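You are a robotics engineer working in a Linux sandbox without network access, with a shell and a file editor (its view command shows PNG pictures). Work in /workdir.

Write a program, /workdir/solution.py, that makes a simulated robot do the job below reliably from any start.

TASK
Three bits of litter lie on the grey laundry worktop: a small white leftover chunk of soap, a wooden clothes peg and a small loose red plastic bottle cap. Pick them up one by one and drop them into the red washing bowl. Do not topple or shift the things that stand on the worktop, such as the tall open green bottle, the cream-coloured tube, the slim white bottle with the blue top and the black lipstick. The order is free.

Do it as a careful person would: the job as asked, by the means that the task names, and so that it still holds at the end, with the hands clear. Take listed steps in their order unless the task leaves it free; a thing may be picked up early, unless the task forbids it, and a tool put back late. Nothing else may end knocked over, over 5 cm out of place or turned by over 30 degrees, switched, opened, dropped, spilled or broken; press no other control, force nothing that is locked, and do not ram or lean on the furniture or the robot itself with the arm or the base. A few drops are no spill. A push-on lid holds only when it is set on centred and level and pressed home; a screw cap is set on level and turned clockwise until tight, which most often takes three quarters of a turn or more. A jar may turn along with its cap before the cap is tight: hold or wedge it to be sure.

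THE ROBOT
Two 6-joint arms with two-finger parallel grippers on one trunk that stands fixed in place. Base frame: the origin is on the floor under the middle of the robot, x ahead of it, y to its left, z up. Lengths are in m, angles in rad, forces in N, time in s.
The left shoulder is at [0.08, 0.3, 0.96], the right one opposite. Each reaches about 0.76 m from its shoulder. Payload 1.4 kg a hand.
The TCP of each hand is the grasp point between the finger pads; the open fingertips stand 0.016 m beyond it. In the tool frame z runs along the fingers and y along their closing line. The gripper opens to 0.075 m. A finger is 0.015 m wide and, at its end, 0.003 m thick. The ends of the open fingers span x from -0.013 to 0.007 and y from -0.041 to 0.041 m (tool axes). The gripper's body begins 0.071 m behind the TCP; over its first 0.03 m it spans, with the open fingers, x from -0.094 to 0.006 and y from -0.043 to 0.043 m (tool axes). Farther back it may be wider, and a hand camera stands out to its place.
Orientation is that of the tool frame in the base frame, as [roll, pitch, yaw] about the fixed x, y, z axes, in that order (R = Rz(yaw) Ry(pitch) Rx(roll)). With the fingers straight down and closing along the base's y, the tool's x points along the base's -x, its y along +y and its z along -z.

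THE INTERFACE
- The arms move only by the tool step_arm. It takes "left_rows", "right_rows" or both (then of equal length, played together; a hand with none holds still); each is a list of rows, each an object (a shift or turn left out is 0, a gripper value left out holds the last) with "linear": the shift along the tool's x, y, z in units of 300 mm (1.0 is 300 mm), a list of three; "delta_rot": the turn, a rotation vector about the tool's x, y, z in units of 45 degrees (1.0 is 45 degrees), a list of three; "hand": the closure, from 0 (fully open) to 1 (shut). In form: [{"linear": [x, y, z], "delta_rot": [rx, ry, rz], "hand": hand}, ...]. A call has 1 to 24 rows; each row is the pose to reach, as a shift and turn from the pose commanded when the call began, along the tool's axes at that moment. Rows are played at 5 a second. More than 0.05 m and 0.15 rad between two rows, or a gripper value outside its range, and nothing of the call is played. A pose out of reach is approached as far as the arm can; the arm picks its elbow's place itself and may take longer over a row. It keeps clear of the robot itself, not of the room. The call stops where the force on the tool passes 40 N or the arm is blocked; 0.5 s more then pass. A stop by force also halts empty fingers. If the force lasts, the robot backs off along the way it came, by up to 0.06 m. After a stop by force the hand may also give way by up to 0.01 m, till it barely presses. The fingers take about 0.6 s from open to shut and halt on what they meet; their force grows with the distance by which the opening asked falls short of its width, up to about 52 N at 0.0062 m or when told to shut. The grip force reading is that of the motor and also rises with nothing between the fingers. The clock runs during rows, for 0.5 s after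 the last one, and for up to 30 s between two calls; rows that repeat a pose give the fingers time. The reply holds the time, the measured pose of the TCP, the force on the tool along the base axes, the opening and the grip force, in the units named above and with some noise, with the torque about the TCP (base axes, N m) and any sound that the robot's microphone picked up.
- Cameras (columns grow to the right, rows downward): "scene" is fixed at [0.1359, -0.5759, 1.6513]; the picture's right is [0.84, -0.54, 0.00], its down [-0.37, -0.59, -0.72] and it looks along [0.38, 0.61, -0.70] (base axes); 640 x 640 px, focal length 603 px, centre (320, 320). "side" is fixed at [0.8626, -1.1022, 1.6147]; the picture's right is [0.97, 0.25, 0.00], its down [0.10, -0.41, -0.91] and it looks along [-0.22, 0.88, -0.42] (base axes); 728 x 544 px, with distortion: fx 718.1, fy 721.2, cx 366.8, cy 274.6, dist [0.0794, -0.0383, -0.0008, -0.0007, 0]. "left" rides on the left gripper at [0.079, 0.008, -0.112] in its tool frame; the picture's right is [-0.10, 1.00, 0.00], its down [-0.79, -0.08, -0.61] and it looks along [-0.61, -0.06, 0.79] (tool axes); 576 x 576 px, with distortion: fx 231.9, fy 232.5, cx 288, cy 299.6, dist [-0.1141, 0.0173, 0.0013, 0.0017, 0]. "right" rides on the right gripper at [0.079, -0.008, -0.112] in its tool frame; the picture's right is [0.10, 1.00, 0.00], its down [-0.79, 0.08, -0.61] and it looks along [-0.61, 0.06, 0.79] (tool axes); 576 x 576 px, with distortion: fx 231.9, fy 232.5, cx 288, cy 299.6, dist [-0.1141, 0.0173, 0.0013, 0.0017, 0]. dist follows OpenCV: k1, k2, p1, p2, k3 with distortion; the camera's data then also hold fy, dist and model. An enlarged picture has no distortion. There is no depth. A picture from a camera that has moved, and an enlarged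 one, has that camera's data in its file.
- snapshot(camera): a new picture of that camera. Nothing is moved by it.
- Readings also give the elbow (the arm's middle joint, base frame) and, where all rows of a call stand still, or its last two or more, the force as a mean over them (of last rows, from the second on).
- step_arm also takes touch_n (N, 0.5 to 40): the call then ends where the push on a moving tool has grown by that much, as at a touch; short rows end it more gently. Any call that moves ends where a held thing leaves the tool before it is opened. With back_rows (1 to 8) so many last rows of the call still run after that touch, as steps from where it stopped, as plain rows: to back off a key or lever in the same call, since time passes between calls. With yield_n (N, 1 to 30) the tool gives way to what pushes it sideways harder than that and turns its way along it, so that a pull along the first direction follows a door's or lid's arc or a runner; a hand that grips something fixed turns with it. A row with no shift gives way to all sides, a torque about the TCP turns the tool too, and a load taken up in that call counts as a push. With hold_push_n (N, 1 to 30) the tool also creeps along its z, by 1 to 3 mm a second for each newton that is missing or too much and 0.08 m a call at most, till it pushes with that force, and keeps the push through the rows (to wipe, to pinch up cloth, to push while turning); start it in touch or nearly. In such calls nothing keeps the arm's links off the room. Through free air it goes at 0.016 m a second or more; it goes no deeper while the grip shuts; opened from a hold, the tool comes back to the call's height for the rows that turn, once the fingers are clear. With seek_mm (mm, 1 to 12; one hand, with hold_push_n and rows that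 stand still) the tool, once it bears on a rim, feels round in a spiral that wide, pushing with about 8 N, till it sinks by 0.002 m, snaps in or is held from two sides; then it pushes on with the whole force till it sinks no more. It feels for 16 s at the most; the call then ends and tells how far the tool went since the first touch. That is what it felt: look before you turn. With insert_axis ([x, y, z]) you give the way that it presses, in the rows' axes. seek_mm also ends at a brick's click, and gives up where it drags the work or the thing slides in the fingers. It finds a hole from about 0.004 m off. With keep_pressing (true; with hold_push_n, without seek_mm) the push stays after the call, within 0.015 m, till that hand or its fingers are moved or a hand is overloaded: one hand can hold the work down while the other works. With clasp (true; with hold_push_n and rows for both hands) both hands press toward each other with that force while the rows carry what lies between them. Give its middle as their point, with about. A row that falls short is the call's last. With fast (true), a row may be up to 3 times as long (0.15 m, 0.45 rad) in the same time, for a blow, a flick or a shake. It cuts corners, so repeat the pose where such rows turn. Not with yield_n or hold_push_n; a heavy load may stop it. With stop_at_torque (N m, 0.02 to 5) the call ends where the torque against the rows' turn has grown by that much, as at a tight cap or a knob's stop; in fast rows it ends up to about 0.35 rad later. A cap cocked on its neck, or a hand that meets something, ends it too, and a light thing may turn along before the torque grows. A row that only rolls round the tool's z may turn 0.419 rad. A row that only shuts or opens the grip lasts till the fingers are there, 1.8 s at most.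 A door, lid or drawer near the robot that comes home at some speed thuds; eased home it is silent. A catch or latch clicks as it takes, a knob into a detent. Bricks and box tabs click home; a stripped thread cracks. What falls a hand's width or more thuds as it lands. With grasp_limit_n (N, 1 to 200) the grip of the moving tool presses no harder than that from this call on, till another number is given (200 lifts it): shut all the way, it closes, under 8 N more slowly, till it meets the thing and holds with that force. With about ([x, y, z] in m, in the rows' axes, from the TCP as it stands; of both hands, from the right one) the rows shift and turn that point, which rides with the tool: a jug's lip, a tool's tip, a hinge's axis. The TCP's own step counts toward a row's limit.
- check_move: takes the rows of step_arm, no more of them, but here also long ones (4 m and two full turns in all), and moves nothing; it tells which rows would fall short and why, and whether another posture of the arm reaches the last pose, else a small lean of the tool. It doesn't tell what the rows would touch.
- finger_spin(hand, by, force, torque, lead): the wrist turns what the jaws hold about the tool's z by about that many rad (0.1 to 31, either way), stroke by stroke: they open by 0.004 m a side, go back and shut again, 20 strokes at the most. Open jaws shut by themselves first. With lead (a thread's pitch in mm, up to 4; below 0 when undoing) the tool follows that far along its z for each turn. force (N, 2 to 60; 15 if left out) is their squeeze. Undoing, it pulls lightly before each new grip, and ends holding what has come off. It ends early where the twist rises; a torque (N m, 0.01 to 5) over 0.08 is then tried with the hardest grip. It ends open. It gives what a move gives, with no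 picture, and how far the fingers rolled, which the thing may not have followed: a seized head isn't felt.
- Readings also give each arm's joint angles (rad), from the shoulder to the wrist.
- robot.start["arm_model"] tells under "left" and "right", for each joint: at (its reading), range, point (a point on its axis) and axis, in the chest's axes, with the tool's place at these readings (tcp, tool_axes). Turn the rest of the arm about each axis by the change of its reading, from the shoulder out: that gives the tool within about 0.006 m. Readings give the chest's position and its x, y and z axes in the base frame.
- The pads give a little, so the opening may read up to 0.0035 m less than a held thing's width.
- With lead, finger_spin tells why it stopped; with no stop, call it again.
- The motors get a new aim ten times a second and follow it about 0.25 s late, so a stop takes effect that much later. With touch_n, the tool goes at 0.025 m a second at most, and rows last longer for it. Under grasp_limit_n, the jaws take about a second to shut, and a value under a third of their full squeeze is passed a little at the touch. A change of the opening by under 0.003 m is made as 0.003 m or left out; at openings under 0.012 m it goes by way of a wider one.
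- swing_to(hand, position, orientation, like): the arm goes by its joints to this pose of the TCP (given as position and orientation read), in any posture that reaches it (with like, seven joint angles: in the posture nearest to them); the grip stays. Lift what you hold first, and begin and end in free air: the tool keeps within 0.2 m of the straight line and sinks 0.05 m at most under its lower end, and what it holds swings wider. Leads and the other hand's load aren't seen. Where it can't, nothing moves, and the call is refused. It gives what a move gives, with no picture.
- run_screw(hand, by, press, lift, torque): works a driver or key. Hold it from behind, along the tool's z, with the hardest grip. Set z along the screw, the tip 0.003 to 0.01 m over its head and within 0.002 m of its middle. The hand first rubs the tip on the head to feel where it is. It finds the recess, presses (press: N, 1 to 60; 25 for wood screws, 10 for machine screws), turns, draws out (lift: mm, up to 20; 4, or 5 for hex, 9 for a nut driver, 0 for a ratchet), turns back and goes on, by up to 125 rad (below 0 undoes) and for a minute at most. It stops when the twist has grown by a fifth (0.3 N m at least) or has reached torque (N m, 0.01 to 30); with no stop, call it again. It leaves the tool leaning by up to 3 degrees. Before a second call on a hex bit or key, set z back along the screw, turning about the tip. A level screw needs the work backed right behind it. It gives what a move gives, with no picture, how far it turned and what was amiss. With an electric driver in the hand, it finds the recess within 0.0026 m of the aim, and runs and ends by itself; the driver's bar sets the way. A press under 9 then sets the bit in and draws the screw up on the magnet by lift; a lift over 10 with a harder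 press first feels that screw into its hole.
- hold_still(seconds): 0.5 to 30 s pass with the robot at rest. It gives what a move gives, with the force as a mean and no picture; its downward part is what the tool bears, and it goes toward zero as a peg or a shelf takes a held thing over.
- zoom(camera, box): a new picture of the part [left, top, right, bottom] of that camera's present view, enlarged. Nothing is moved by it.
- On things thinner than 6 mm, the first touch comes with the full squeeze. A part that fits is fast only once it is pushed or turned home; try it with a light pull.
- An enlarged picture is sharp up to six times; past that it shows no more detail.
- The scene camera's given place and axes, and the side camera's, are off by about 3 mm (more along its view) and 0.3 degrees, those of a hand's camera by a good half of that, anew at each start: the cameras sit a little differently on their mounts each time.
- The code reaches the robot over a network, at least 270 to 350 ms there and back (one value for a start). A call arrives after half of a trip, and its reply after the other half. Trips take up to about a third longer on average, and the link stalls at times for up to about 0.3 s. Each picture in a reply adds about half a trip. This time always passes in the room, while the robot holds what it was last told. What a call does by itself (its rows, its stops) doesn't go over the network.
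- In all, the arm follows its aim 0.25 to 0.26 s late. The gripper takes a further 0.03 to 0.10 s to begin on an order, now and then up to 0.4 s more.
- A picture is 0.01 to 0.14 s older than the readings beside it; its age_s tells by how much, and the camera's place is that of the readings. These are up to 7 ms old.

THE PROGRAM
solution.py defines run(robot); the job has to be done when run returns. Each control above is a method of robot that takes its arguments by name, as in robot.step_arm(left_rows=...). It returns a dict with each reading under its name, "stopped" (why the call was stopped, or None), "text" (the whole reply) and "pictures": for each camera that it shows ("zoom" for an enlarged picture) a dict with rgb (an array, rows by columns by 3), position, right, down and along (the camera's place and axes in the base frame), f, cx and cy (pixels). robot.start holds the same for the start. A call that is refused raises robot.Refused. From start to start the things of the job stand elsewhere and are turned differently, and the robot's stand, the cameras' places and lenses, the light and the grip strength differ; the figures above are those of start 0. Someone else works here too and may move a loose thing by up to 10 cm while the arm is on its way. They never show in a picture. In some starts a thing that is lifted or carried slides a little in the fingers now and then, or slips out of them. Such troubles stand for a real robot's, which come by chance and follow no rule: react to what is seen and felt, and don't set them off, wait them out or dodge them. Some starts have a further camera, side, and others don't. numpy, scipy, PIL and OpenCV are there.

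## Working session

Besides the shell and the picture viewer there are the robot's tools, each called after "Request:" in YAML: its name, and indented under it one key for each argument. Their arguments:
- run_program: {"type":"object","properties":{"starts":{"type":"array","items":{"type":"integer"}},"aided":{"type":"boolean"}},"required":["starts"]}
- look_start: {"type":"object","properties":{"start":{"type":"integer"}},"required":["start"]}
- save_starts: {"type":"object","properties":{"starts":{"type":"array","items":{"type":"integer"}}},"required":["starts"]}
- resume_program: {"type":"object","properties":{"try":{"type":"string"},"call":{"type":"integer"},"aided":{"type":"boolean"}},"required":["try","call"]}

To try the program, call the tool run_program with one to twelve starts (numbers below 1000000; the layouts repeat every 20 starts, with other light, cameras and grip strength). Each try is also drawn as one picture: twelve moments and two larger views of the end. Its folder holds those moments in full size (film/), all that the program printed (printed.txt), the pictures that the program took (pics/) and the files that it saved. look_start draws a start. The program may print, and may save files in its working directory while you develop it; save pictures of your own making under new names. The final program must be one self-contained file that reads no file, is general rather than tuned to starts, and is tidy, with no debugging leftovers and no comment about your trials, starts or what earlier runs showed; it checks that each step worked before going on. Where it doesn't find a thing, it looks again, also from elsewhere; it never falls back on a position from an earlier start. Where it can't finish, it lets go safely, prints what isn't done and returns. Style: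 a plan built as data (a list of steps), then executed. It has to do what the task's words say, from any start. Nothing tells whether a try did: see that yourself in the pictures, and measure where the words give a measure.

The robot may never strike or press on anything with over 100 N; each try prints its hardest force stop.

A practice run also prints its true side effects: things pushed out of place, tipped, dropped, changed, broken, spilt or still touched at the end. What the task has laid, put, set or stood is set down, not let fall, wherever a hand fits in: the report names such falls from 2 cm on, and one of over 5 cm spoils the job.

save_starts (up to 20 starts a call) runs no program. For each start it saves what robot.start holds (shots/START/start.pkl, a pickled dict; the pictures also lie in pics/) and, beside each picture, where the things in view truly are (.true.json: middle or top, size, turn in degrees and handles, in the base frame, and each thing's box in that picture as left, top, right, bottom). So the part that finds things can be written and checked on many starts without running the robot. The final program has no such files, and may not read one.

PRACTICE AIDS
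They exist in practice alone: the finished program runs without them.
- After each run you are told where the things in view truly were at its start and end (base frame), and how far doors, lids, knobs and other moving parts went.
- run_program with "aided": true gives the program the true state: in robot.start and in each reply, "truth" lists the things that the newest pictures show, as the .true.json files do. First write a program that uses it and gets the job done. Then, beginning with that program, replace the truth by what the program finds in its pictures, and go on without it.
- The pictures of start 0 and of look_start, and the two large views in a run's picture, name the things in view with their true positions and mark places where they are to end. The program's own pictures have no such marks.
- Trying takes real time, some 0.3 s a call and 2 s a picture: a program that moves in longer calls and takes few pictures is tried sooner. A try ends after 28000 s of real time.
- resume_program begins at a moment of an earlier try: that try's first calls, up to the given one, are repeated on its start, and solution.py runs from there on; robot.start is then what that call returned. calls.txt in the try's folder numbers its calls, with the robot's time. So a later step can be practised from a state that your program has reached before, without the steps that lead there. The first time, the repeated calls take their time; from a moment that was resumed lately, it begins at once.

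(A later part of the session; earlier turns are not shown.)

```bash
            print(f"Setback with the {thing}: {setback}")
            if not job.withdraw(thing):
                break
            plan = [step for step in plan if step.thing != thing]
            if attempt < ATTEMPTS:
                plan += steps_for(thing, attempt + 1)
    job.withdraw(thing)
    for thing in LITTER:
        if thing not in job.binned:
            print(f"Not done: the {thing} has not been seen in the bowl.")
P
python3 - <<'P'
def sub(f,a,b):
    s=open(f).read(); assert s.count(a)==1,(f,a); open(f,'w').write(s.replace(a,b))
sub('/workdir/src/20_things.py','in the bowl\n','in the bowl\nSTANDING = {"green bottle", "slim bottle", "tube", "lipstick"}\n')
f='/workdir/dev_tail.py'
s=open(f).read()
a=s.index('_settle = Job.settle'); b=s.index('def _step(f)')
s=s[:a]+'''_settle = Arm.settle
def _st(arm, tcp, axes, tol, tries=3):
    m0 = tcp - arm.pose[0]; m = _settle(arm, tcp, axes, tol, tries); _p('   settle', _r(m0), '->', _r(m), 'rot', _r(turn_between(axes, arm.pose[1]), 57.3), 'lead', _r(arm.aim[0] - arm.reading[0])); return m
Arm.settle = _st
_area = area_in_bowl
def area_in_bowl(chart, bowl, colour):
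    _p('   peek', _r(bowl.xy), round(float(bowl.score), 2), {c: round(float(1e4 * _area(chart, bowl, c)), 1) for c in LITTER.values()}); return _area(chart, bowl, colour)
'''+s[b:]
s=s.replace('STEPS = tuple(_step(f) for f in STEPS)','ACTIONS = tuple(_step(f) for f in ACTIONS)')
s=s.replace("""'cost %.1f' % job.grasp.cost if""","""'elbow %.2f/%.2f' % (a.joints[2], a.solve(*a.reading)[2]), 'lead', _r(a.aim[0] - a.reading[0], n=0), 'load', '' if job.load is None else _r(carried(job.load, p, R)[0], n=0), 'cost %.1f' % job.grasp.cost if""")
open(f,'w').write(s)
P
./dev.sh; cat > t_plan.py <<'P'
"""Offline: plan picks for all layouts with random arm errors and optional displacement."""
from lib import *; from truth import *; import sys,time
from multiprocessing import Pool
cv2.setNumThreads(1)
L=layouts()
def things_of(l):
    T={n:Place(np.array(L[l][t]['centre'][:2]),np.radians(L[l][t]['yaw']),1) for n,t in NAMES.items() if t in L[l]}
    return T,T['brush'].xy[0]-0.088
def make_arm(side,err):
    a=Arm.__new__(Arm); a.side=side; a.base=BASES[side]; a.error=err; a.gap=0.075; put(a,posture(a,PARKED)); return a
def put(a,q): a.reading=a.aim=a.reading_at(q,a.error)
def rand_err(rng): return np.concatenate([rng.normal(size=3)*0.005,rng.uniform(-1,1,4)*[0.03,0.1,0.05,0.06]])
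def one(job):
    l,seed,move=job; rng=np.random.default_rng(seed*100+l); T,edge=things_of(l); arms=[make_arm(s,rand_err(rng)) for s in BASES]; out=[]
    if move:
        n=list(LITTER)[seed%3]
        for _ in range(200):
            ang=rng.uniform(0,6.3); xy=T[n].xy+rng.uniform(0.04,0.1)*np.array([np.cos(ang),np.sin(ang)])
            if xy[0]>edge+0.03 and all(distances(o,p,np.array([*xy,TOP+0.07 if o=='bowl' else TOP]))>0.06 for o,p in T.items() if o!=n): T[n]=Place(xy,T[n].yaw,1); break
    for n in LITTER:
        if move and n!=list(LITTER)[seed%3]: T.pop(n) if list(LITTER).index(n)<seed%3 else 0; continue
        room=Room(edge,T,n); t0=time.time(); picks=[p for p in (find_pick(a,room,n,T[n]) for a in arms) if p]
        if not picks: out.append(f'{n}:NOGRASP{np.round(T[n].xy,2)}'); continue
        c,g=min(picks,key=lambda p:p[0]); a=g.arm; s=f'{n}:{a.side[0]} c{c:.0f} L{np.degrees(np.arccos(-g.axes[2,2])):.0f} e{a.slack(a.solve(g.tcp,g.axes))[2]+JOINT_LOW[2]:.2f}'
        put(a,posture(a,PARKED)); _,ok=find_route(a,Room(edge,T),a.solve(g.tcp-HOVER*g.axes[:,2],g.axes),0.075); s+='' if ok else ' NOROUTE1'
        put(a,a.solve(g.tcp,g.axes)); a.gap=KINDS[n].width; load=load_balls(n,T[n],g.tcp,g.axes); p=find_lift(a,room); put(a,p[-1]); s+=f'/{a.slack(p[-1])[2]+JOINT_LOW[2]:.2f}'
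        d=find_drop(a,room,load,g.opening)
        if d is None:
            sp=find_spot(g,[b for b in arms if b is not a][0],room,n,T[n]); s+=' RELAY '+(str(np.round(sp[0][:2],2)) if sp else 'NOSPOT')
        else:
            _,ok=find_route(a,room,d[1],a.gap,load); m=carried(load,*forward(a.base,d[1]))[0]
            s+=('' if ok else ' NOROUTE2')+f' drop h{1000*(m[2]-TOP):.0f} r{1000*np.linalg.norm(m[:2]-T["bowl"].xy):.0f} e{a.slack(d[1])[2]+JOINT_LOW[2]:.2f}'
            put(a,d[1]); goal=posture(a,PEEK); goal[0]+=np.arctan2(*(T['bowl'].xy-a.base[:2])[::-1]); _,ok=find_route(a,room,goal,0.075); s+='' if ok else ' NOROUTE3'
        out.append(s); T.pop(n)
    return f'{l:2d} '+' | '.join(out)
if __name__=='__main__':
    move=int(sys.argv[2]) if len(sys.argv)>2 else 0
    for r in Pool(2).imap(one,[(l,s,move) for s in eval(sys.argv[1]) for l in range(20)]): print(r)
P
time python3 t_plan.py '[0]'
```

```text
 0 cap:l c2 L28 e0.82/0.75 drop h125 r15 e0.72 | peg:r c3 L44 e0.79/0.74 drop h140 r30 e0.75 | soap:r c3 L40 e0.67/0.72 drop h135 r30 e0.72
 1 cap:l c3 L36 e0.69/0.73 drop h130 r30 e0.70 | peg:r c4 L36 e0.79/0.73 drop h140 r50 e0.61 | soap:r c6 L48 e0.99/0.85 drop h135 r50 e0.58
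 2 cap:l c2 L28 e0.92/0.71 drop h130 r15 e0.74 | peg:l c2 L24 e1.05/0.86 drop h140 r15 e0.76 | soap:l c3 L44 e0.66/0.77 drop h130 r15 e0.80
 3 cap:l c2 L32 e0.84/0.77 drop h125 r15 e0.68 | peg:r c2 L28 e0.82/0.76 drop h140 r15 e0.71 | soap:r c3 L36 e0.77/0.72 drop h135 r15 e0.70
 4 cap:l c2 L28 e0.85/0.78 drop h130 r15 e0.65 | peg:l c2 L32 e0.91/0.70 drop h135 r15 e0.71 | soap:r c5 L44 e1.38/1.34 drop h130 r30 e0.64
 5 cap:l c5 L44 e0.72/0.77 drop h135 r30 e0.67 | peg:l c3 L40 e0.81/0.76 drop h140 r30 e0.74 | soap:r c4 L28 e0.77/0.71 drop h140 r50 e0.54
 6 cap:l c2 L28 e0.77/0.70 drop h125 r15 e0.69 | peg:r c2 L24 e1.01/0.81 drop h140 r15 e0.69 | soap:r c2 L32 e0.79/0.73 drop h135 r15 e0.68
 7 cap:l c3 L40 e0.77/0.72 drop h130 r30 e0.57 | peg:l c3 L40 e0.71/0.65 drop h140 r30 e0.72 | soap:r c4 L36 e0.84/0.78 drop h130 r30 e0.77
 8 cap:l c2 L32 e0.84/0.78 drop h125 r15 e0.66 | peg:r c3 L40 e0.82/0.77 drop h135 r15 e0.70 | soap:r c9 L56 e1.39/1.32 drop h130 r15 e0.67
 9 cap:l c3 L36 e0.79/0.74 drop h130 r30 e0.68 | peg:l c4 L48 e0.70/0.67 drop h135 r30 e0.71 | soap:r c7 L48 e0.47/0.77 drop h130 r15 e0.76
10 cap:l c2 L28 e0.85/0.78 drop h130 r15 e0.67 | peg:l c3 L40 e0.89/0.83 drop h135 r15 e0.74 | soap:l c3 L52 e0.71/0.68 drop h130 r15 e0.72
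11 cap:l c2 L32 e0.77/0.71 drop h130 r30 e0.70 | peg:l c3 L36 e0.72/0.67 drop h135 r15 e0.75 | soap:r c3 L24 e0.93/0.71 drop h125 r15 e0.70
12 cap:l c3 L40 e0.82/0.78 drop h130 r30 e0.61 | peg:r c3 L36 e0.87/0.81 drop h135 r15 e0.63 | soap:r c4 L32 e0.85/0.80 drop h130 r30 e0.77
13 cap:l c2 L32 e0.80/0.74 drop h125 r15 e0.71 | peg:r c3 L40 e0.70/0.76 drop h135 r15 e0.70 | soap:r c4 L48 e0.93/0.80 drop h135 r15 e0.73
14 cap:l c3 L40 e0.81/0.77 drop h130 r30 e0.57 | peg:l c3 L36 e0.80/0.74 drop h140 r30 e0.66 | soap:r c7 L48 e0.52/0.79 drop h135 r15 e0.64
15 cap:l c2 L28 e0.80/0.73 drop h125 r15 e0.80 | peg:r c2 L28 e0.88/0.81 drop h140 r15 e0.67 | soap:r c8 L21 e0.78/0.77 drop h135 r15 e0.69
16 cap:l c2 L32 e0.72/0.74 drop h130 r30 e0.72 | peg:r c2 L24 e1.03/0.84 drop h140 r15 e0.72 | soap:r c4 L40 e0.78/0.72 drop h125 r15 e0.76
17 cap:l c2 L32 e0.82/0.75 drop h130 r30 e0.72 | peg:r c2 L36 e0.86/0.81 drop h135 r15 e0.73 | soap:r c2 L28 e0.80/0.74 drop h135 r15 e0.69
18 cap:l c3 L36 e0.76/0.71 drop h130 r30 e0.77 | peg:l c3 L40 e0.83/0.79 drop h135 r15 e0.70 | soap:r c7 L48 e0.57/0.82 drop h135 r50 e0.55
19 cap:l c3 L44 e0.82/0.78 drop h130 r30 e0.64 | peg:l c3 L44 e0.80/0.76 drop h140 r30 e0.73 | soap:l c8 L48 e0.49/0.80 drop h135 r15 e0.66
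real	0m46.847s
user	1m29.753s
sys	0m1.709s
```

```bash
cd /workdir; ls; wc -l src/*.py; cat build.sh dev.sh
```

```text
build.sh
cam.py
dev.sh
dev_tail.py
kin.py
lib.py
mont.py
pics
runs
shots
smoke.py
solution.py
src
src_v1
start0
t_balls.py
t_det.py
t_err.py
t_feat.py
t_one.py
t_peek.py
t_plan.py
t_reach.py
t_reg.py
t_reg2.py
truth.py
util.py
   15 src/10_head.py
   43 src/20_things.py
  135 src/30_views.py
  187 src/40_chart.py
   88 src/50_kin.py
  161 src/60_arm.py
  222 src/70_plan.py
  315 src/80_job.py
 1166 total
#!/bin/bash
cd /workdir; python3 - <<'P'
import glob
open('lib.py','w').write('\n\n'.join(open(f).read().rstrip('\n')+'\n' for f in sorted(glob.glob('src/[0-9]*.py'))))
P
#!/bin/bash
cd /workdir; ./build.sh; cat lib.py dev_tail.py > solution.py; python3 -c "import solution"
```

```bash
cd /workdir; cat src/10_head.py src/20_things.py src/30_views.py src/40_chart.py
```

```text
"""Pick the soap, the clothes peg and the bottle cap off the worktop and drop them into the bowl.

The hands' readings are off by some degrees, so each hand picture is matched to the scene
camera's picture by the speckle of the worktop. That tells where the hand truly is, in the
same frame in which the things are found by their colours and outlines.
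"""
from collections import namedtuple

import cv2
import numpy as np
from scipy import ndimage
from scipy.spatial.transform import Rotation

TOP = 0.91  # height of the worktop
UP = np.array([0.0, 0.0, 1.0])
# --------------------------------------------------------------------------- the things

def ring(radius, z, count=16):
    angles = np.arange(count) * 2 * np.pi / count
    return np.column_stack([radius * np.cos(angles), radius * np.sin(angles), np.full(count, z)])


def cone(low_radius, low, high_radius, high, count=16):
    return np.vstack([ring(low_radius, low, count), ring(high_radius, high, count)])


def block(length, width, low, high, bevel=0.0):
    corners = [(length / 2 - bevel, width / 2), (length / 2, width / 2 - bevel)]
    return np.array([(i * x, j * y, z) for x, y in corners for i in (-1, 1) for j in (-1, 1) for z in (low, high)])


# A thing is sought as convex parts, each of one colour. Its length lies along its own x.
Kind = namedtuple("Kind", "parts length width height round sure")
Place = namedtuple("Place", "xy yaw score")

BOWL_FOOT = 0.083  # its radius
KINDS = {
    "green bottle": Kind([("green", cone(0.038, 0.0, 0.04, 0.035)), ("green", cone(0.038, 0.16, 0.018, 0.235))],
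                         0.09, 0.09, 0.265, True, 0.25),
    "bowl": Kind([("red", cone(BOWL_FOOT, 0.0, 0.116, 0.081, 32))], 0.232, 0.232, 0.081, True, 0.4),
    "brush": Kind([("yellow", block(0.16, 0.055, 0.025, 0.06, 0.018))], 0.165, 0.065, 0.085, False, 0.25),
    "slim bottle": Kind([("blue", cone(0.013, 0.125, 0.013, 0.151)), ("label", cone(0.016, 0.0, 0.014, 0.12))],
                        0.04, 0.04, 0.153, True, 0.25),
    "tube": Kind([("cream", np.vstack([ring(0.016, 0.025), block(0.046, 0.003, 0.17, 0.175)]))],
                 0.048, 0.048, 0.175, False, 0.2),
    "lipstick": Kind([("black", cone(0.0105, 0.0, 0.0105, 0.07))], 0.022, 0.022, 0.072, True, 0.25),
    "cap": Kind([("red", cone(0.018, 0.0, 0.017, 0.028))], 0.036, 0.036, 0.028, True, 0.45),
    "peg": Kind([("wood", block(0.072, 0.011, 0.0, 0.009))], 0.072, 0.012, 0.010, False, 0.35),
    "soap": Kind([("white", block(0.060, 0.038, 0.004, 0.016, 0.005))], 0.062, 0.040, 0.017, False, 0.4),
}
LITTER = {"cap": "scarlet", "peg": "wood", "soap": "white"}  # with the colour that shows each in the bowl
STANDING = {"green bottle", "slim bottle", "tube", "lipstick"}


def placed(points, xy, yaw):
    """Points of a thing's own frame in the base frame."""
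    cos, sin = np.cos(yaw), np.sin(yaw)
    return points @ np.array([[cos, sin, 0], [-sin, cos, 0], [0, 0, 1]]) + [xy[0], xy[1], TOP]
# --------------------------------------------------------------------------- pictures

def plane(low, high, step):
    """A grid of points on the worktop's plane; rows run along x, columns along y."""
    x, y = np.meshgrid(np.arange(low[0], high[0], step), np.arange(low[1], high[1], step), indexing="ij")
    return np.stack([x, y, np.full_like(x, TOP)], -1)


def blur(image, sigma):
    return cv2.GaussianBlur(image, (0, 0), sigma)


def ramp(value, zero, one):
    return np.clip((value - zero) / (one - zero), 0, 1)


class View:
    """A picture with its camera."""

    def __init__(self, picture):
        self.rgb = np.ascontiguousarray(picture["rgb"], np.float32)
        self.grey = self.rgb.mean(-1)
        self.position = np.array(picture["position"], float)
        axes = np.column_stack([picture[name] for name in ("right", "down", "along")])
        self.axes = Rotation.from_matrix(axes).as_matrix()
        self.focal = np.array([picture["f"], picture.get("fy", picture["f"])])
        self.centre = np.array([picture["cx"], picture["cy"]]) - 0.5
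        self.lens = np.array(picture.get("dist", np.zeros(5)), float)

    def project(self, points):
        local = (points - self.position) @ self.axes
        depth = np.maximum(local[..., 2], 1e-6)
        x, y = local[..., 0] / depth, local[..., 1] / depth
        r2 = x * x + y * y
        k1, k2, p1, p2, k3 = self.lens
        gain = 1 + r2 * (k1 + r2 * (k2 + r2 * k3))
        flat = np.stack([x * gain + 2 * p1 * x * y + p2 * (r2 + 2 * x * x),
                         y * gain + 2 * p2 * x * y + p1 * (r2 + 2 * y * y)], -1)
        return np.where((r2 < 4)[..., None], flat * self.focal + self.centre, -1e4)

    def sample(self, image, grid):
        """The image's values at a grid of points, and which of the points lie in the picture."""
        pixels = self.project(grid).astype(np.float32)
        inside = np.all((pixels > 0) & (pixels < np.array(image.shape[1::-1]) - 1), axis=-1)
        return cv2.remap(image, pixels, None, cv2.INTER_LINEAR, borderMode=cv2.BORDER_REPLICATE), inside


def find_edge(view):
    """The x of the worktop's front edge: the hindmost straight step in brightness or tint."""
    grid = plane((0.38, -0.35), (0.62, 0.35), 0.002)
    colour, inside = view.sample(np.log(view.rgb + 8), grid)
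    layers = np.dstack([colour.mean(-1), 3 * (colour[..., 0] - colour[..., 2])])
    steps = (layers[4:] - layers[:-4]) * (inside[4:] & inside[:-4])[..., None]
    strength = np.abs(np.median(steps, axis=1)).sum(-1)
    peaks = (strength == ndimage.maximum_filter1d(strength, 7)) & (strength >= 0.6 * strength.max())
    return float(grid[2:-2, 0, 0][peaks][-1])


def speckle(view, grid):
    """The worktop's fine pattern as this view shows it on the grid, evened out in contrast."""
    grey, inside = view.sample(view.grey, grid)
    band = blur(grey, 0.8) - blur(grey, 3.0)
    return band / np.sqrt(blur(band * band, 4) + 0.3) * inside, inside


def match_patches(view, reference, edge, reach, step):
    """Spots of the worktop in the view, how far off each lies in the reference, and how alike they are."""
    half, slack = 12, int(reach / step) + 1
    wide = half + slack
    span = 2.0 * (view.position[2] - TOP) + 0.05
    low = np.maximum(view.position[:2] - span, (edge, -0.5))
    high = np.minimum(view.position[:2] + span, (edge + 0.35, 0.5))
    grid = plane(low - slack * step, np.maximum(high, low + step) + slack * step, step)
    (own, usable), (theirs, _) = speckle(view, grid), speckle(reference, grid)
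    usable &= np.linalg.norm(grid[..., :2] - view.position[:2], axis=-1) < span
    usable = cv2.erode(usable.astype(np.uint8), np.ones((2 * half + 1,) * 2))
    spots, shifts, scores = [], [], []
    for i in range(wide, own.shape[0] - wide, half):
        for j in range(wide, own.shape[1] - wide, half):
            if not usable[i, j]:
                continue
            score = cv2.matchTemplate(theirs[i - wide:i + wide + 1, j - wide:j + wide + 1],
                                      own[i - half:i + half + 1, j - half:j + half + 1], cv2.TM_CCOEFF_NORMED)
            _, best, _, (b, a) = cv2.minMaxLoc(score)
            if best > 0.35 and 0 < a < 2 * slack and 0 < b < 2 * slack:
                before, after = score[[a - 1, a], [b, b - 1]], score[[a + 1, a], [b, b + 1]]
                peak = [a, b] + 0.5 * (before - after) / (before + after - 2 * best - 1e-6)
                spots.append(grid[i, j])
                shifts.append((peak - slack) * step)
                scores.append(best)
    return np.array(spots), np.array(shifts), np.array(scores)


def pose_change(rays, shifts, scores, doubt, tolerance):
    """The camera's turn and shift that explain most patch shifts, and the patches that agree."""
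    slide = np.concatenate([np.tile(np.eye(2), (len(rays), 1, 1)), -rays[:, :2, None] / rays[:, 2:, None]], -1)
    effect = np.concatenate([slide @ np.cross(np.eye(3), rays[:, None]).transpose(0, 2, 1), slide], -1)
    prior = np.diag((0.5 * tolerance / np.repeat(doubt, 3)) ** 2)

    def solve(picks):
        a = effect[picks].reshape(len(picks), -1, 6).transpose(0, 2, 1)
        changes = np.linalg.solve(a @ a.transpose(0, 2, 1) + prior, a @ shifts[picks].reshape(len(picks), -1, 1))[..., 0]
        return changes, np.linalg.norm(np.einsum("nij,mj->mni", effect, changes) - shifts, axis=-1) < tolerance

    weights = (scores - 0.3) ** 2
    changes, agree = solve(np.random.default_rng(0).choice(len(rays), (3000, 3), p=weights / weights.sum()))
    best = np.argmax(agree @ weights)
    change, agree = changes[best], agree[best]
    for _ in range(3):
        if agree.any():
            (change,), (agree,) = solve(np.flatnonzero(agree)[None])
    return change, agree


def register(view, reference, edge, doubt):
    """Correct the view's camera so that its worktop lies on the reference's; False if they don't match.

    doubt is how far the camera may be off, as an angle and a length.
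    """
    given = view.position, view.axes
    height = view.position[2] - TOP
    step = np.clip(height / 150, 0.001, 0.0022)
    first = 2 * doubt[1] + 3.3 * doubt[0] * height
    for reach, tolerance in ((first, 2.0), (0.004 + 0.12 * first, 1.0), (0.004, 0.7)):
        spots, shifts, scores = match_patches(view, reference, edge, reach, step)
        if len(spots) < 10:
            break
        change, agree = pose_change(spots - view.position, shifts, scores, doubt, tolerance * step)
        view.axes = Rotation.from_rotvec(change[:3]).as_matrix() @ view.axes
        view.position = view.position + change[3:]
    else:
        if agree.sum() >= 10 and np.sum(scores[agree] > 0.6) >= 8:
            return True
    view.position, view.axes = given
    return False
# --------------------------------------------------------------------------- finding the things

CELL = 0.002
CHART_LOW = np.array([0.36, -0.80])
CHART_GRID = plane(CHART_LOW, (1.26, 0.80), CELL)
DEPTH = 0.56  # of the worktop, from its front edge to near the wall


class Chart:
    """A view laid flat on the worktop's plane, as one map for each colour."""

    def __init__(self, view, edge, robot_balls):
        self.eye = view.position
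        self.hidden = np.zeros(CHART_GRID.shape[:2], np.uint8)
        rgb, inside = view.sample(view.rgb, CHART_GRID)
        for centre, radius in zip(*robot_balls):
            if centre[2] - radius < self.eye[2]:
                self.hide(centre + radius * BALL)
        offset = CHART_GRID - self.eye
        distance = np.linalg.norm(offset, axis=-1)
        grain = distance ** 2 / np.abs(offset[..., 2]) / view.focal[0]  # length of a pixel on the plane
        self.hidden[~inside | (grain > 0.015)] = 1
        self.unseen = self.hidden.copy()
        self.trust = np.clip(0.004 / grain, 0, 1).astype(np.float32)
        self.colours = self.sort_colours(rgb, edge)

    def sort_colours(self, rgb, edge):
        """How much each cell is of each colour (0 to 1), measured against the grey worktop."""
        x, y = CHART_GRID[..., 0], CHART_GRID[..., 1]
        worktop = (x > edge) & (x < edge + DEPTH)
        open_top = worktop & (self.hidden == 0) & (np.abs(y) < 0.45)
        log = np.log(blur(rgb, 0.6) + 8)
        tints = np.dstack([log[..., 0] - log[..., 1], log[..., 1] - log[..., 2]])
        usual = tints[open_top] if open_top.any() else np.zeros((1, 2))
        grey_tint = np.median(usual[np.abs(usual).sum(-1) <= max(0.5, np.abs(usual).sum(-1).min())], axis=0)
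        redder, yellower = np.moveaxis(tints - grey_tint.astype(np.float32), -1, 0)
        grey = blur(rgb.mean(-1), 0.6)
        plain = worktop & (self.hidden == 0) & (np.hypot(redder, yellower) < 0.15)
        level = self.local_level(grey, plain)
        even = cv2.morphologyEx(grey, cv2.MORPH_OPEN, np.ones((4, 4)))
        white = ramp((even - level) / np.clip(0.7 * (255 - level), 10, 0.3 * level + 10), 0.1, 0.8)
        white *= ramp(np.hypot(redder, yellower), 0.3, 0.2)
        blue = ramp(-redder, 0.1, 0.25) * ramp(-yellower, 0.1, 0.25)
        red = ramp(redder, 0.15, 0.5) * ramp(redder - yellower, 0.05, 0.25)
        bowl_red = (redder - yellower)[worktop & (self.hidden == 0) & (red > 0.9)]
        return {
            "red": red,
            "scarlet": ramp(redder - yellower - (np.median(bowl_red) if bowl_red.size else 1.0), 0.2, 0.4),
            "wood": ramp(yellower, 0.08, 0.3) * ramp(redder / np.maximum(yellower, 0.05), 0.25, 0.45)
            * ramp(redder / np.maximum(yellower, 0.05), 1.5, 1.1),
            "yellow": ramp(yellower, 0.3, 0.6) * ramp(redder / np.maximum(yellower, 0.05), 0.45, 0.3) * (redder > 0),
            "green": ramp(-redder, 0.15, 0.35) * ramp(yellower, 0.0, 0.15),
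            "cream": ramp(yellower - redder, 0.025, 0.08) * ramp(redder, -0.45, -0.3) * (yellower > 0),
            "black": ramp(grey / level, 0.65, 0.4) * ramp(np.hypot(redder, yellower), 0.4, 0.25),
            "blue": blue,
            "white": white,
            "label": np.maximum(blue, white),
        }

    @staticmethod
    def local_level(grey, plain):
        """The worktop's own brightness around each cell."""
        small, weight = grey[::4, ::4], plain[::4, ::4].astype(np.float32)
        overall = np.median(small[weight > 0]) if weight.any() else 128.0
        level = (blur(small * weight, 8) + 1e-3 * overall) / (blur(weight, 8) + 1e-3)
        for _ in range(3):
            kept = weight / (1 + ((small - level) / (0.1 * level + 1)) ** 4)
            level = (blur(small * kept, 4) + 0.01 * level) / (blur(kept, 4) + 0.01)
        return cv2.resize(level.astype(np.float32), grey.shape[::-1]) + 1

    def cells(self, points):
        """Where the camera sees points against the plane, as (column, row) of the chart."""
        drop = np.maximum(self.eye[2] - points[..., 2:], 0.02 * (self.eye[2] - TOP))
        flat = self.eye[:2] + (points[..., :2] - self.eye[:2]) * (self.eye[2] - TOP) / drop
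        return ((flat - CHART_LOW) / CELL)[..., ::-1].astype(np.float32)

    def hide(self, points, margin=0):
        """Mark what a convex body covers as not seen."""
        hull = cv2.convexHull(self.cells(points)).round().astype(np.int32)
        cv2.fillConvexPoly(self.hidden, hull, 1)
        if margin:
            cv2.polylines(self.hidden, [hull], True, 1, 2 * margin)

    def compare(self, colour, points):
        """For a convex body: its outline's contrast in that colour, and the weight of this evidence."""
        hull = cv2.convexHull(self.cells(points))[:, 0]
        low = np.maximum(hull.min(0).astype(int) - 7, 0)
        high = np.minimum(hull.max(0).astype(int) + 8, self.hidden.shape[::-1])
        if np.any(high - low < 3):
            return 0.0, 0.0
        window = np.s_[low[1]:high[1], low[0]:high[0]]
        body = np.zeros((high - low)[::-1], np.uint8)
        cv2.fillConvexPoly(body, ((hull - low) * 16).round().astype(np.int32), 255, cv2.LINE_AA, 4)
        around = cv2.dilate(body, RIM) - body
        seen, amount = self.hidden[window] == 0, self.colours[colour][window]
        inner, outer = body * seen / 255, around * seen / 255
        contrast = np.sum(inner * amount) / (inner.sum() + 3) - np.sum(outer * amount) / (outer.sum() + 3)
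        share = np.sum(inner * self.trust[window]) / (cv2.contourArea(hull) + 0.6 * cv2.arcLength(hull, True))
        return contrast, share


RIM = cv2.getStructuringElement(cv2.MORPH_ELLIPSE, (11, 11))
BALL = np.vstack([ring(np.sqrt(1 - z * z), z, 10) for z in (-0.9, -0.5, 0.0, 0.5, 0.9)])


def match(kind, charts, xy, yaw):
    """How well the charts show a thing of this kind at this place, up to about 1."""
    scores = []
    for colour, points in kind.parts:
        contrast, weight = np.transpose([chart.compare(colour, placed(points, xy, yaw)) for chart in charts])
        scores.append(contrast @ weight / (weight.sum() + 0.2))
    return np.mean(scores)


def fit(kind, charts, xy):
    """The best place for a thing near xy."""
    yaws = [0.0] if kind.round else np.arange(8) * np.pi / 8
    score, yaw = max((match(kind, charts, xy, yaw), yaw) for yaw in yaws)
    state = np.array([xy[0], xy[1], yaw])
    moves = np.diag([1.0, 1.0, 30.0])[:2 if kind.round else 3]
    for step in (0.032, 0.016, 0.008, 0.004, 0.002, 0.001)[0 if kind.width > 0.1 else 2:]:
        for _ in range(6):
            before = score
            for move in np.vstack([moves, -moves]) * step:
                tried = match(kind, charts, (state + move)[:2], (state + move)[2])
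                if tried > score:
                    score, state = tried, state + move
            if score == before:
                break
    return Place(state[:2], state[2], score)


def candidates(kind, charts, edge, around=None, count=3):
    """The spots where the kind's colours gather at the right heights in all charts."""
    grid = plane((edge - 0.005, -0.56), (edge + DEPTH - 0.1, 0.66), 2 * CELL)
    size = max(kind.width / 4, 0.004) / (2 * CELL)
    total = 0.0
    for colour, points in kind.parts:
        amount = weight = 0.0
        for chart in charts:
            seen = (chart.hidden == 0) * chart.trust
            layers = np.dstack([chart.colours[colour] * seen, seen]).astype(np.float32)
            for z in np.linspace(points[:, 2].min(), points[:, 2].max(), 11)[1::2]:
                level = cv2.remap(layers, chart.cells(grid + z * UP), None, cv2.INTER_LINEAR)
                amount, weight = amount + level[..., 0], weight + level[..., 1]
        total = total + (blur(amount, size) / (blur(weight, size) + 1)
                         - 0.7 * blur(amount, 4 * size) / (blur(weight, 4 * size) + 1))
    if around is not None:
        total = total * (np.linalg.norm(grid[..., :2] - around, axis=-1) < 0.14)
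    peaks = (total == ndimage.maximum_filter(total, 13)) & (total > max(0.05, 0.3 * total.max()))
    return grid[peaks][np.argsort(-total[peaks])[:count], :2]


def find_things(charts, edge, names, near=None):
    """The things that the charts show for sure; with near, only about where each was before.

    A thing once found is hidden from the search for the next.
    """
    found = {}
    for chart in charts:
        chart.hidden = chart.unseen.copy()
    for name in (name for name in KINDS if name in names):
        kind = KINDS[name]
        places = [fit(kind, charts, xy) for xy in candidates(kind, charts, edge, near and near[name].xy)]
        places = [place for place in places if place.score >= kind.sure
                  and not any(overlap(name, place, *other) for other in found.items())]
        if places:
            found[name] = max(places, key=lambda place: place.score)
        place = found.get(name, near and near[name])
        if place:
            body = np.vstack([points for _, points in kind.parts])
            for chart in charts:
                chart.hide(placed(np.vstack([body, body * [0.7, 0.7, 0]]), place.xy, place.yaw), margin=2)
    return found


def overlap(name, place, other_name, other):
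    """Whether two things would have to stand in each other."""
    return np.linalg.norm(place.xy - other.xy) < 0.35 * (KINDS[name].width + KINDS[other_name].width)


def area_in_bowl(chart, bowl, colour):
    """How much of the bowl's mouth shows this colour, in square metres."""
    mouth = np.zeros_like(chart.unseen)
    cv2.fillConvexPoly(mouth, chart.cells(placed(ring(0.1, KINDS["bowl"].height, 32), bowl.xy, 0)).astype(np.int32), 1)
    patches = cv2.morphologyEx(chart.colours[colour].astype(np.float32), cv2.MORPH_OPEN, np.ones((2, 2)))
    return np.sum(patches * (mouth > chart.unseen)) * CELL ** 2
```

```bash
cd /workdir; cat src/50_kin.py src/60_arm.py
```

```text
# --------------------------------------------------------------------------- the arm's geometry

BASES = {"left": np.array([0.06, 0.3, 0.96]), "right": np.array([0.06, -0.3, 0.96])}
SHOULDER, UPPER_ARM, FOREARM, WRIST_LINK = 0.02, 0.264, 0.2523, 0.074
WRIST_TO_TCP = np.array([0.044, 0.0, 0.1663])
FULL_GAP = 0.075
# The joints: swing, shoulder, elbow (0 is straight), wrist pitch, wrist side, roll.
JOINT_LOW = np.array([-2.0, -1.0, 0.28, -1.2, -1.4, -1.97])
JOINT_HIGH = np.array([2.0, 1.9, 2.6, 1.72, 1.4, 1.97])


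def dot(a, b):
    return np.sum(a * b, axis=-1)


def swing_axes(swing):
    cos, sin, zero = np.cos(swing), np.sin(swing), np.zeros_like(swing)
    return np.stack([cos, sin, zero], -1), np.stack([-sin, cos, zero], -1)


def chain(base, joints):
    """Shoulder, elbow, knuckle and wrist points, the wrist motor's direction and the tool's axes."""
    out, across = swing_axes(joints[..., 0])
    pitch = np.cumsum(joints[..., 1:4], axis=-1)[..., None]
    upper, fore, link = np.moveaxis(np.sin(pitch) * out[..., None, :] + np.cos(pitch) * UP, -2, 0)
    shoulder = base + SHOULDER * out
    elbow = shoulder + UPPER_ARM * upper
    knuckle = elbow + FOREARM * fore
    back = np.cross(across, link)
    z = np.cos(joints[..., 4:5]) * link + np.sin(joints[..., 4:5]) * across
    x = np.cos(joints[..., 5:6]) * back + np.sin(joints[..., 5:6]) * np.cross(z, back)
    return shoulder, elbow, knuckle, knuckle + WRIST_LINK * link, -back, np.stack([x, np.cross(z, x), z], -1)


def forward(base, joints):
    """The TCP and the tool's axes (as columns) at these joint angles."""
    *_, wrist, _, axes = chain(base, joints)
    return wrist + axes @ WRIST_TO_TCP, axes


def inverse(base, tcp, axes):
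    """Elbow-up joint angles for a pose; out of reach, the elbow comes out straight."""
    wrist = tcp - axes @ WRIST_TO_TCP - base
    swing = np.arctan2(wrist[..., 1], wrist[..., 0])
    out, across = swing_axes(swing)
    x, z = axes[..., 0], axes[..., 2]
    pitch = np.arctan2(dot(z, out), z[..., 2]) % (2 * np.pi)
    link = np.sin(pitch)[..., None] * out + np.cos(pitch)[..., None] * UP
    back = np.cross(across, link)
    knuckle = wrist - WRIST_LINK * link - SHOULDER * out
    cosine = (dot(knuckle, knuckle) - UPPER_ARM ** 2 - FOREARM ** 2) / (2 * UPPER_ARM * FOREARM)
    bend = np.arccos(np.clip(cosine, -1, 1))
    lift = (np.arctan2(dot(knuckle, out), knuckle[..., 2])
            - np.arctan2(FOREARM * np.sin(bend), UPPER_ARM + FOREARM * np.cos(bend)))
    return np.stack([swing, lift, bend, pitch - lift - bend, np.arcsin(np.clip(dot(z, across), -1, 1)),
                     np.arctan2(dot(x, np.cross(z, back)), dot(x, back))], -1)


def tool_axes(heading, lean, bank=0.0):
    """Fingers down, then leant forward along the heading and banked sideways."""
    angles = np.stack(np.broadcast_arrays(heading, bank, -np.asarray(lean)), -1).astype(float)
    turn = Rotation.from_euler("ZXY", angles.reshape(-1, 3)).as_matrix()
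    return (turn * [-1, 1, -1]).reshape(angles.shape[:-1] + (3, 3))


# Balls that cover the hand, as x, y, z and radius in the tool frame; a finger's y counts from its pad.
FINGER_BALLS = np.array([(-0.003, 0.002, 0.008, 0.008), (-0.005, 0.003, -0.007, 0.011), (-0.005, 0.007, -0.026, 0.013),
                         (-0.021, 0.005, -0.030, 0.012), (-0.008, 0.013, -0.054, 0.018),
                         (-0.035, 0.012, -0.056, 0.018), (-0.06, 0.014, -0.064, 0.017), (-0.082, 0.014, -0.067, 0.015)])
PALM_BALLS = np.array([(x, y, -0.086, 0.023) for x in (-0.011, -0.044, -0.077) for y in (-0.027, 0.027)]
                      + [(-0.044, 0.0, z, 0.035) for z in (-0.115, -0.145, -0.175)])
CAMERA_BALLS = np.array([(x, 0.0, -0.123, 0.012) for x in (0.005, 0.025, 0.045, 0.065)]
                        + [(0.086, y, -0.121, 0.017) for y in (-0.009, 0.009)])
FINGERS = 2 * len(FINGER_BALLS)
FINGERTIP = np.array([(-0.01, 0.0, 0.016), (0.007, 0.0, 0.016)])  # its two corners


def body_balls(base, joints, gap):
    """Centres and radii of balls that cover the whole arm; the fingers' come first."""
    shoulder, elbow, knuckle, wrist, motor, axes = chain(base, joints)
    finger = FINGER_BALLS + [0, gap / 2, 0, 0]
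    hand = np.vstack([finger, finger * [1, -1, 1, 1], PALM_BALLS, CAMERA_BALLS])
    centres = wrist[..., None, :] + (hand[:, :3] + WRIST_TO_TCP) @ np.swapaxes(axes, -1, -2)
    links = [wrist + 0.06 * motor, (wrist + knuckle) / 2 + 0.015 * motor]
    links += [knuckle + share * (elbow - knuckle) for share in np.linspace(0, 1, 7)]
    links += [elbow + share * (shoulder - elbow) for share in (0.2, 0.4, 0.6, 0.8)]
    radii = np.concatenate([hand[:, 3], np.full(len(links), 0.045)])
    return np.concatenate([centres, np.stack(links, -2)], -2), radii
# --------------------------------------------------------------------------- moving an arm

ROW_RATE = 5  # rows a second


class Setback(Exception):
    """A step did not work; the robot should draw back and look again."""


def turn_between(a, b):
    """The rotation vector, in the base frame, that takes axes a to axes b."""
    return Rotation.from_matrix(b @ np.swapaxes(a, -1, -2)).as_rotvec()


def turned(axes, turn):
    return Rotation.from_rotvec(turn).as_matrix() @ axes


class Arm:
    """One arm: its readings, the pose last commanded, and how far the readings are off the truth.

    Poses and joint angles are the true ones unless they are called readings.
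    """

    def __init__(self, robot, side):
        self.robot, self.side, self.base = robot, side, BASES[side]
        self.read(robot.start)
        self.aim = self.reading
        camera = View(robot.start["pictures"][side])
        tcp, axes = self.reading
        self.mount = axes.T @ (camera.position - tcp), axes.T @ camera.axes
        self.error = np.zeros(7)  # a shift of the TCP, then offsets of the swing and the three wrist joints
        self.doubt = np.diag([0.008] * 3 + [0.02, 0.06, 0.04, 0.04]) ** 2

    def read(self, reply):
        axes = Rotation.from_euler("xyz", reply[self.side + "_orientation"]).as_matrix()
        self.reading = np.array(reply[self.side + "_position"]), axes
        self.gap = reply[self.side + "_finger_gap"]

    def solve(self, tcp, axes):
        return inverse(self.base, tcp, axes)

    def reading_at(self, joints, error):
        """The pose that the arm reads at these joint angles, given its error."""
        offsets = np.concatenate([error[3:4], [0, 0], error[4:]])
        return forward(self.base, joints)[0] - error[:3], chain(self.base, joints - offsets)[-1]

    def pose_with(self, error):
        """The pose that gives the present reading, given the error."""
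        tcp, axes = self.reading[0] + error[:3], self.reading[1]
        for _ in range(3):
            axes = self.reading[1] @ self.reading_at(self.solve(tcp, axes), error)[1].T @ axes
        return tcp, axes

    @property
    def pose(self):
        return self.pose_with(self.error)

    @property
    def joints(self):
        return self.solve(*self.pose)

    def slack(self, joints):
        """How far each joint is from its ends, both as it stands and as it reads."""
        both = np.stack([joints, self.solve(*self.reading_at(joints, self.error))])
        return np.minimum(both - JOINT_LOW, JOINT_HIGH - both).min(0)

    def view(self):
        """A picture of the hand's camera, placed where the hand is believed to be."""
        view = View(self.robot.snapshot(camera=self.side)["pictures"][self.side])
        self.reading = self.tool_of(view)
        tcp, axes = self.pose
        view.position, view.axes = tcp + axes @ self.mount[0], axes @ self.mount[1]
        return view

    def tool_of(self, view):
        axes = view.axes @ self.mount[1].T
        return view.position - axes @ self.mount[0], axes

    def learn(self, view):
        """Update the error estimate (a Kalman filter) from a view whose camera has been corrected."""
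        seen_tcp, seen_axes = self.tool_of(view)

        def miss(error):
            tcp, axes = self.pose_with(error)
            return np.concatenate([seen_tcp - tcp, turn_between(axes, seen_axes)])

        self.doubt = self.doubt + np.diag([0.0025] * 3 + [0.006] * 4) ** 2
        noise = np.diag([0.0005] * 3 + [0.003] * 3) ** 2
        before = self.error
        for _ in range(2):
            slope = np.column_stack([miss(self.error) - miss(self.error + nudge) for nudge in np.eye(7) * 1e-5]) / 1e-5
            gain = self.doubt @ slope.T @ np.linalg.inv(slope @ self.doubt @ slope.T + noise)
            self.error = before + gain @ (miss(self.error) + slope @ (self.error - before))
        self.doubt = (np.eye(7) - gain @ slope) @ self.doubt

    def play(self, tcps, axes, opening=None, **options):
        """Command a run of poses, given as they would read."""
        for first in range(0, len(tcps), 24):
            part = np.s_[first:first + 24]
            origin, frame = self.aim
            rows = [{"linear": ((tcp - origin) @ frame / 0.3).tolist(),
                     "delta_rot": (turn_between(frame, goal) @ frame / (np.pi / 4)).tolist()}
                    for tcp, goal in zip(tcps[part], axes[part])]
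            if opening is not None:
                for row in rows:
                    row["hand"] = float(np.clip(1 - opening / FULL_GAP, 0, 1))
            try:
                reply = self.robot.step_arm(**{self.side + "_rows": rows}, **options)
            except self.robot.Refused as refusal:
                raise Setback(f"a move was refused: {refusal}")
            self.read(reply)
            self.aim = tcps[part][-1], axes[part][-1]
            if reply["stopped"] or "out of reach" in reply["text"]:
                self.aim = self.reading
            if reply["stopped"]:
                raise Setback(reply["stopped"])

    def follow(self, path, speed=0.15, keep_lag=False, opening=None):
        """Go along a path of joint angles, starting and ending gently.

        A nearly straight arm sways away from its readings unless it is moved slowly. The soft
        joints also lag behind the command: with keep_lag the present lag is allowed for all along,
        which lands a short move more exactly.
        """
        tcps, axes = self.reading_at(path, self.error)
        read = self.solve(tcps, axes)
        change, elbow = np.abs(np.diff(read, axis=0)), np.maximum(np.minimum(read[:-1, 2], read[1:, 2]), 0.25)
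        seconds = np.max([np.linalg.norm(np.diff(tcps, axis=0), axis=1) / speed,
                          np.linalg.norm(turn_between(axes[:-1], axes[1:]), axis=1) / (3.5 * speed),
                          2.5 * (change[:, 2] / elbow + 0.7 * change[:, 3] + 0.4 * change[:, 4]) / elbow], axis=0)
        times = np.concatenate([[0], np.cumsum(seconds + 1e-9)])
        shares = np.linspace(0, 1, int(np.ceil(1.25 * ROW_RATE * times[-1])) + 3)[1:]
        eased = (shares + (3 - 2 * shares) * shares ** 2) / 2
        joints = np.column_stack([np.interp(eased * times[-1], times, column) for column in path.T])
        lead, twist = self.aim[0] - tcps[0], turn_between(axes[0], self.aim[1])
        kept = np.ones_like(shares) if keep_lag else 1 - shares
        tcps, axes = self.reading_at(joints, self.error)
        self.play(tcps + np.outer(kept, lead), turned(axes, np.outer(kept, twist)), opening)

    def line(self, tcp, axes):
        """The path of a straight move from here to a pose."""
        start, frame = self.pose
        shares = np.linspace(0, 1, 9)[:, None]
        return self.solve(start + shares * (tcp - start), turned(frame, shares * turn_between(frame, axes)))

    def shift(self, tcp, axes, speed=0.06, opening=None):
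        """A short straight move."""
        self.follow(self.line(tcp, axes), speed, keep_lag=True, opening=opening)

    def settle(self, tcp, axes, tolerance, tries=3):
        """Correct for the joints' friction; returns what is left of the way to the pose."""
        for _ in range(tries):
            miss = tcp - self.pose[0]
            if np.all(np.abs(miss) <= tolerance) or np.linalg.norm(miss) > 0.02:
                break
            self.shift(tcp, axes)
        return tcp - self.pose[0]

    def set_fingers(self, opening, **options):
        self.play([self.aim[0]] * 2, [self.aim[1]] * 2, opening, **options)
```

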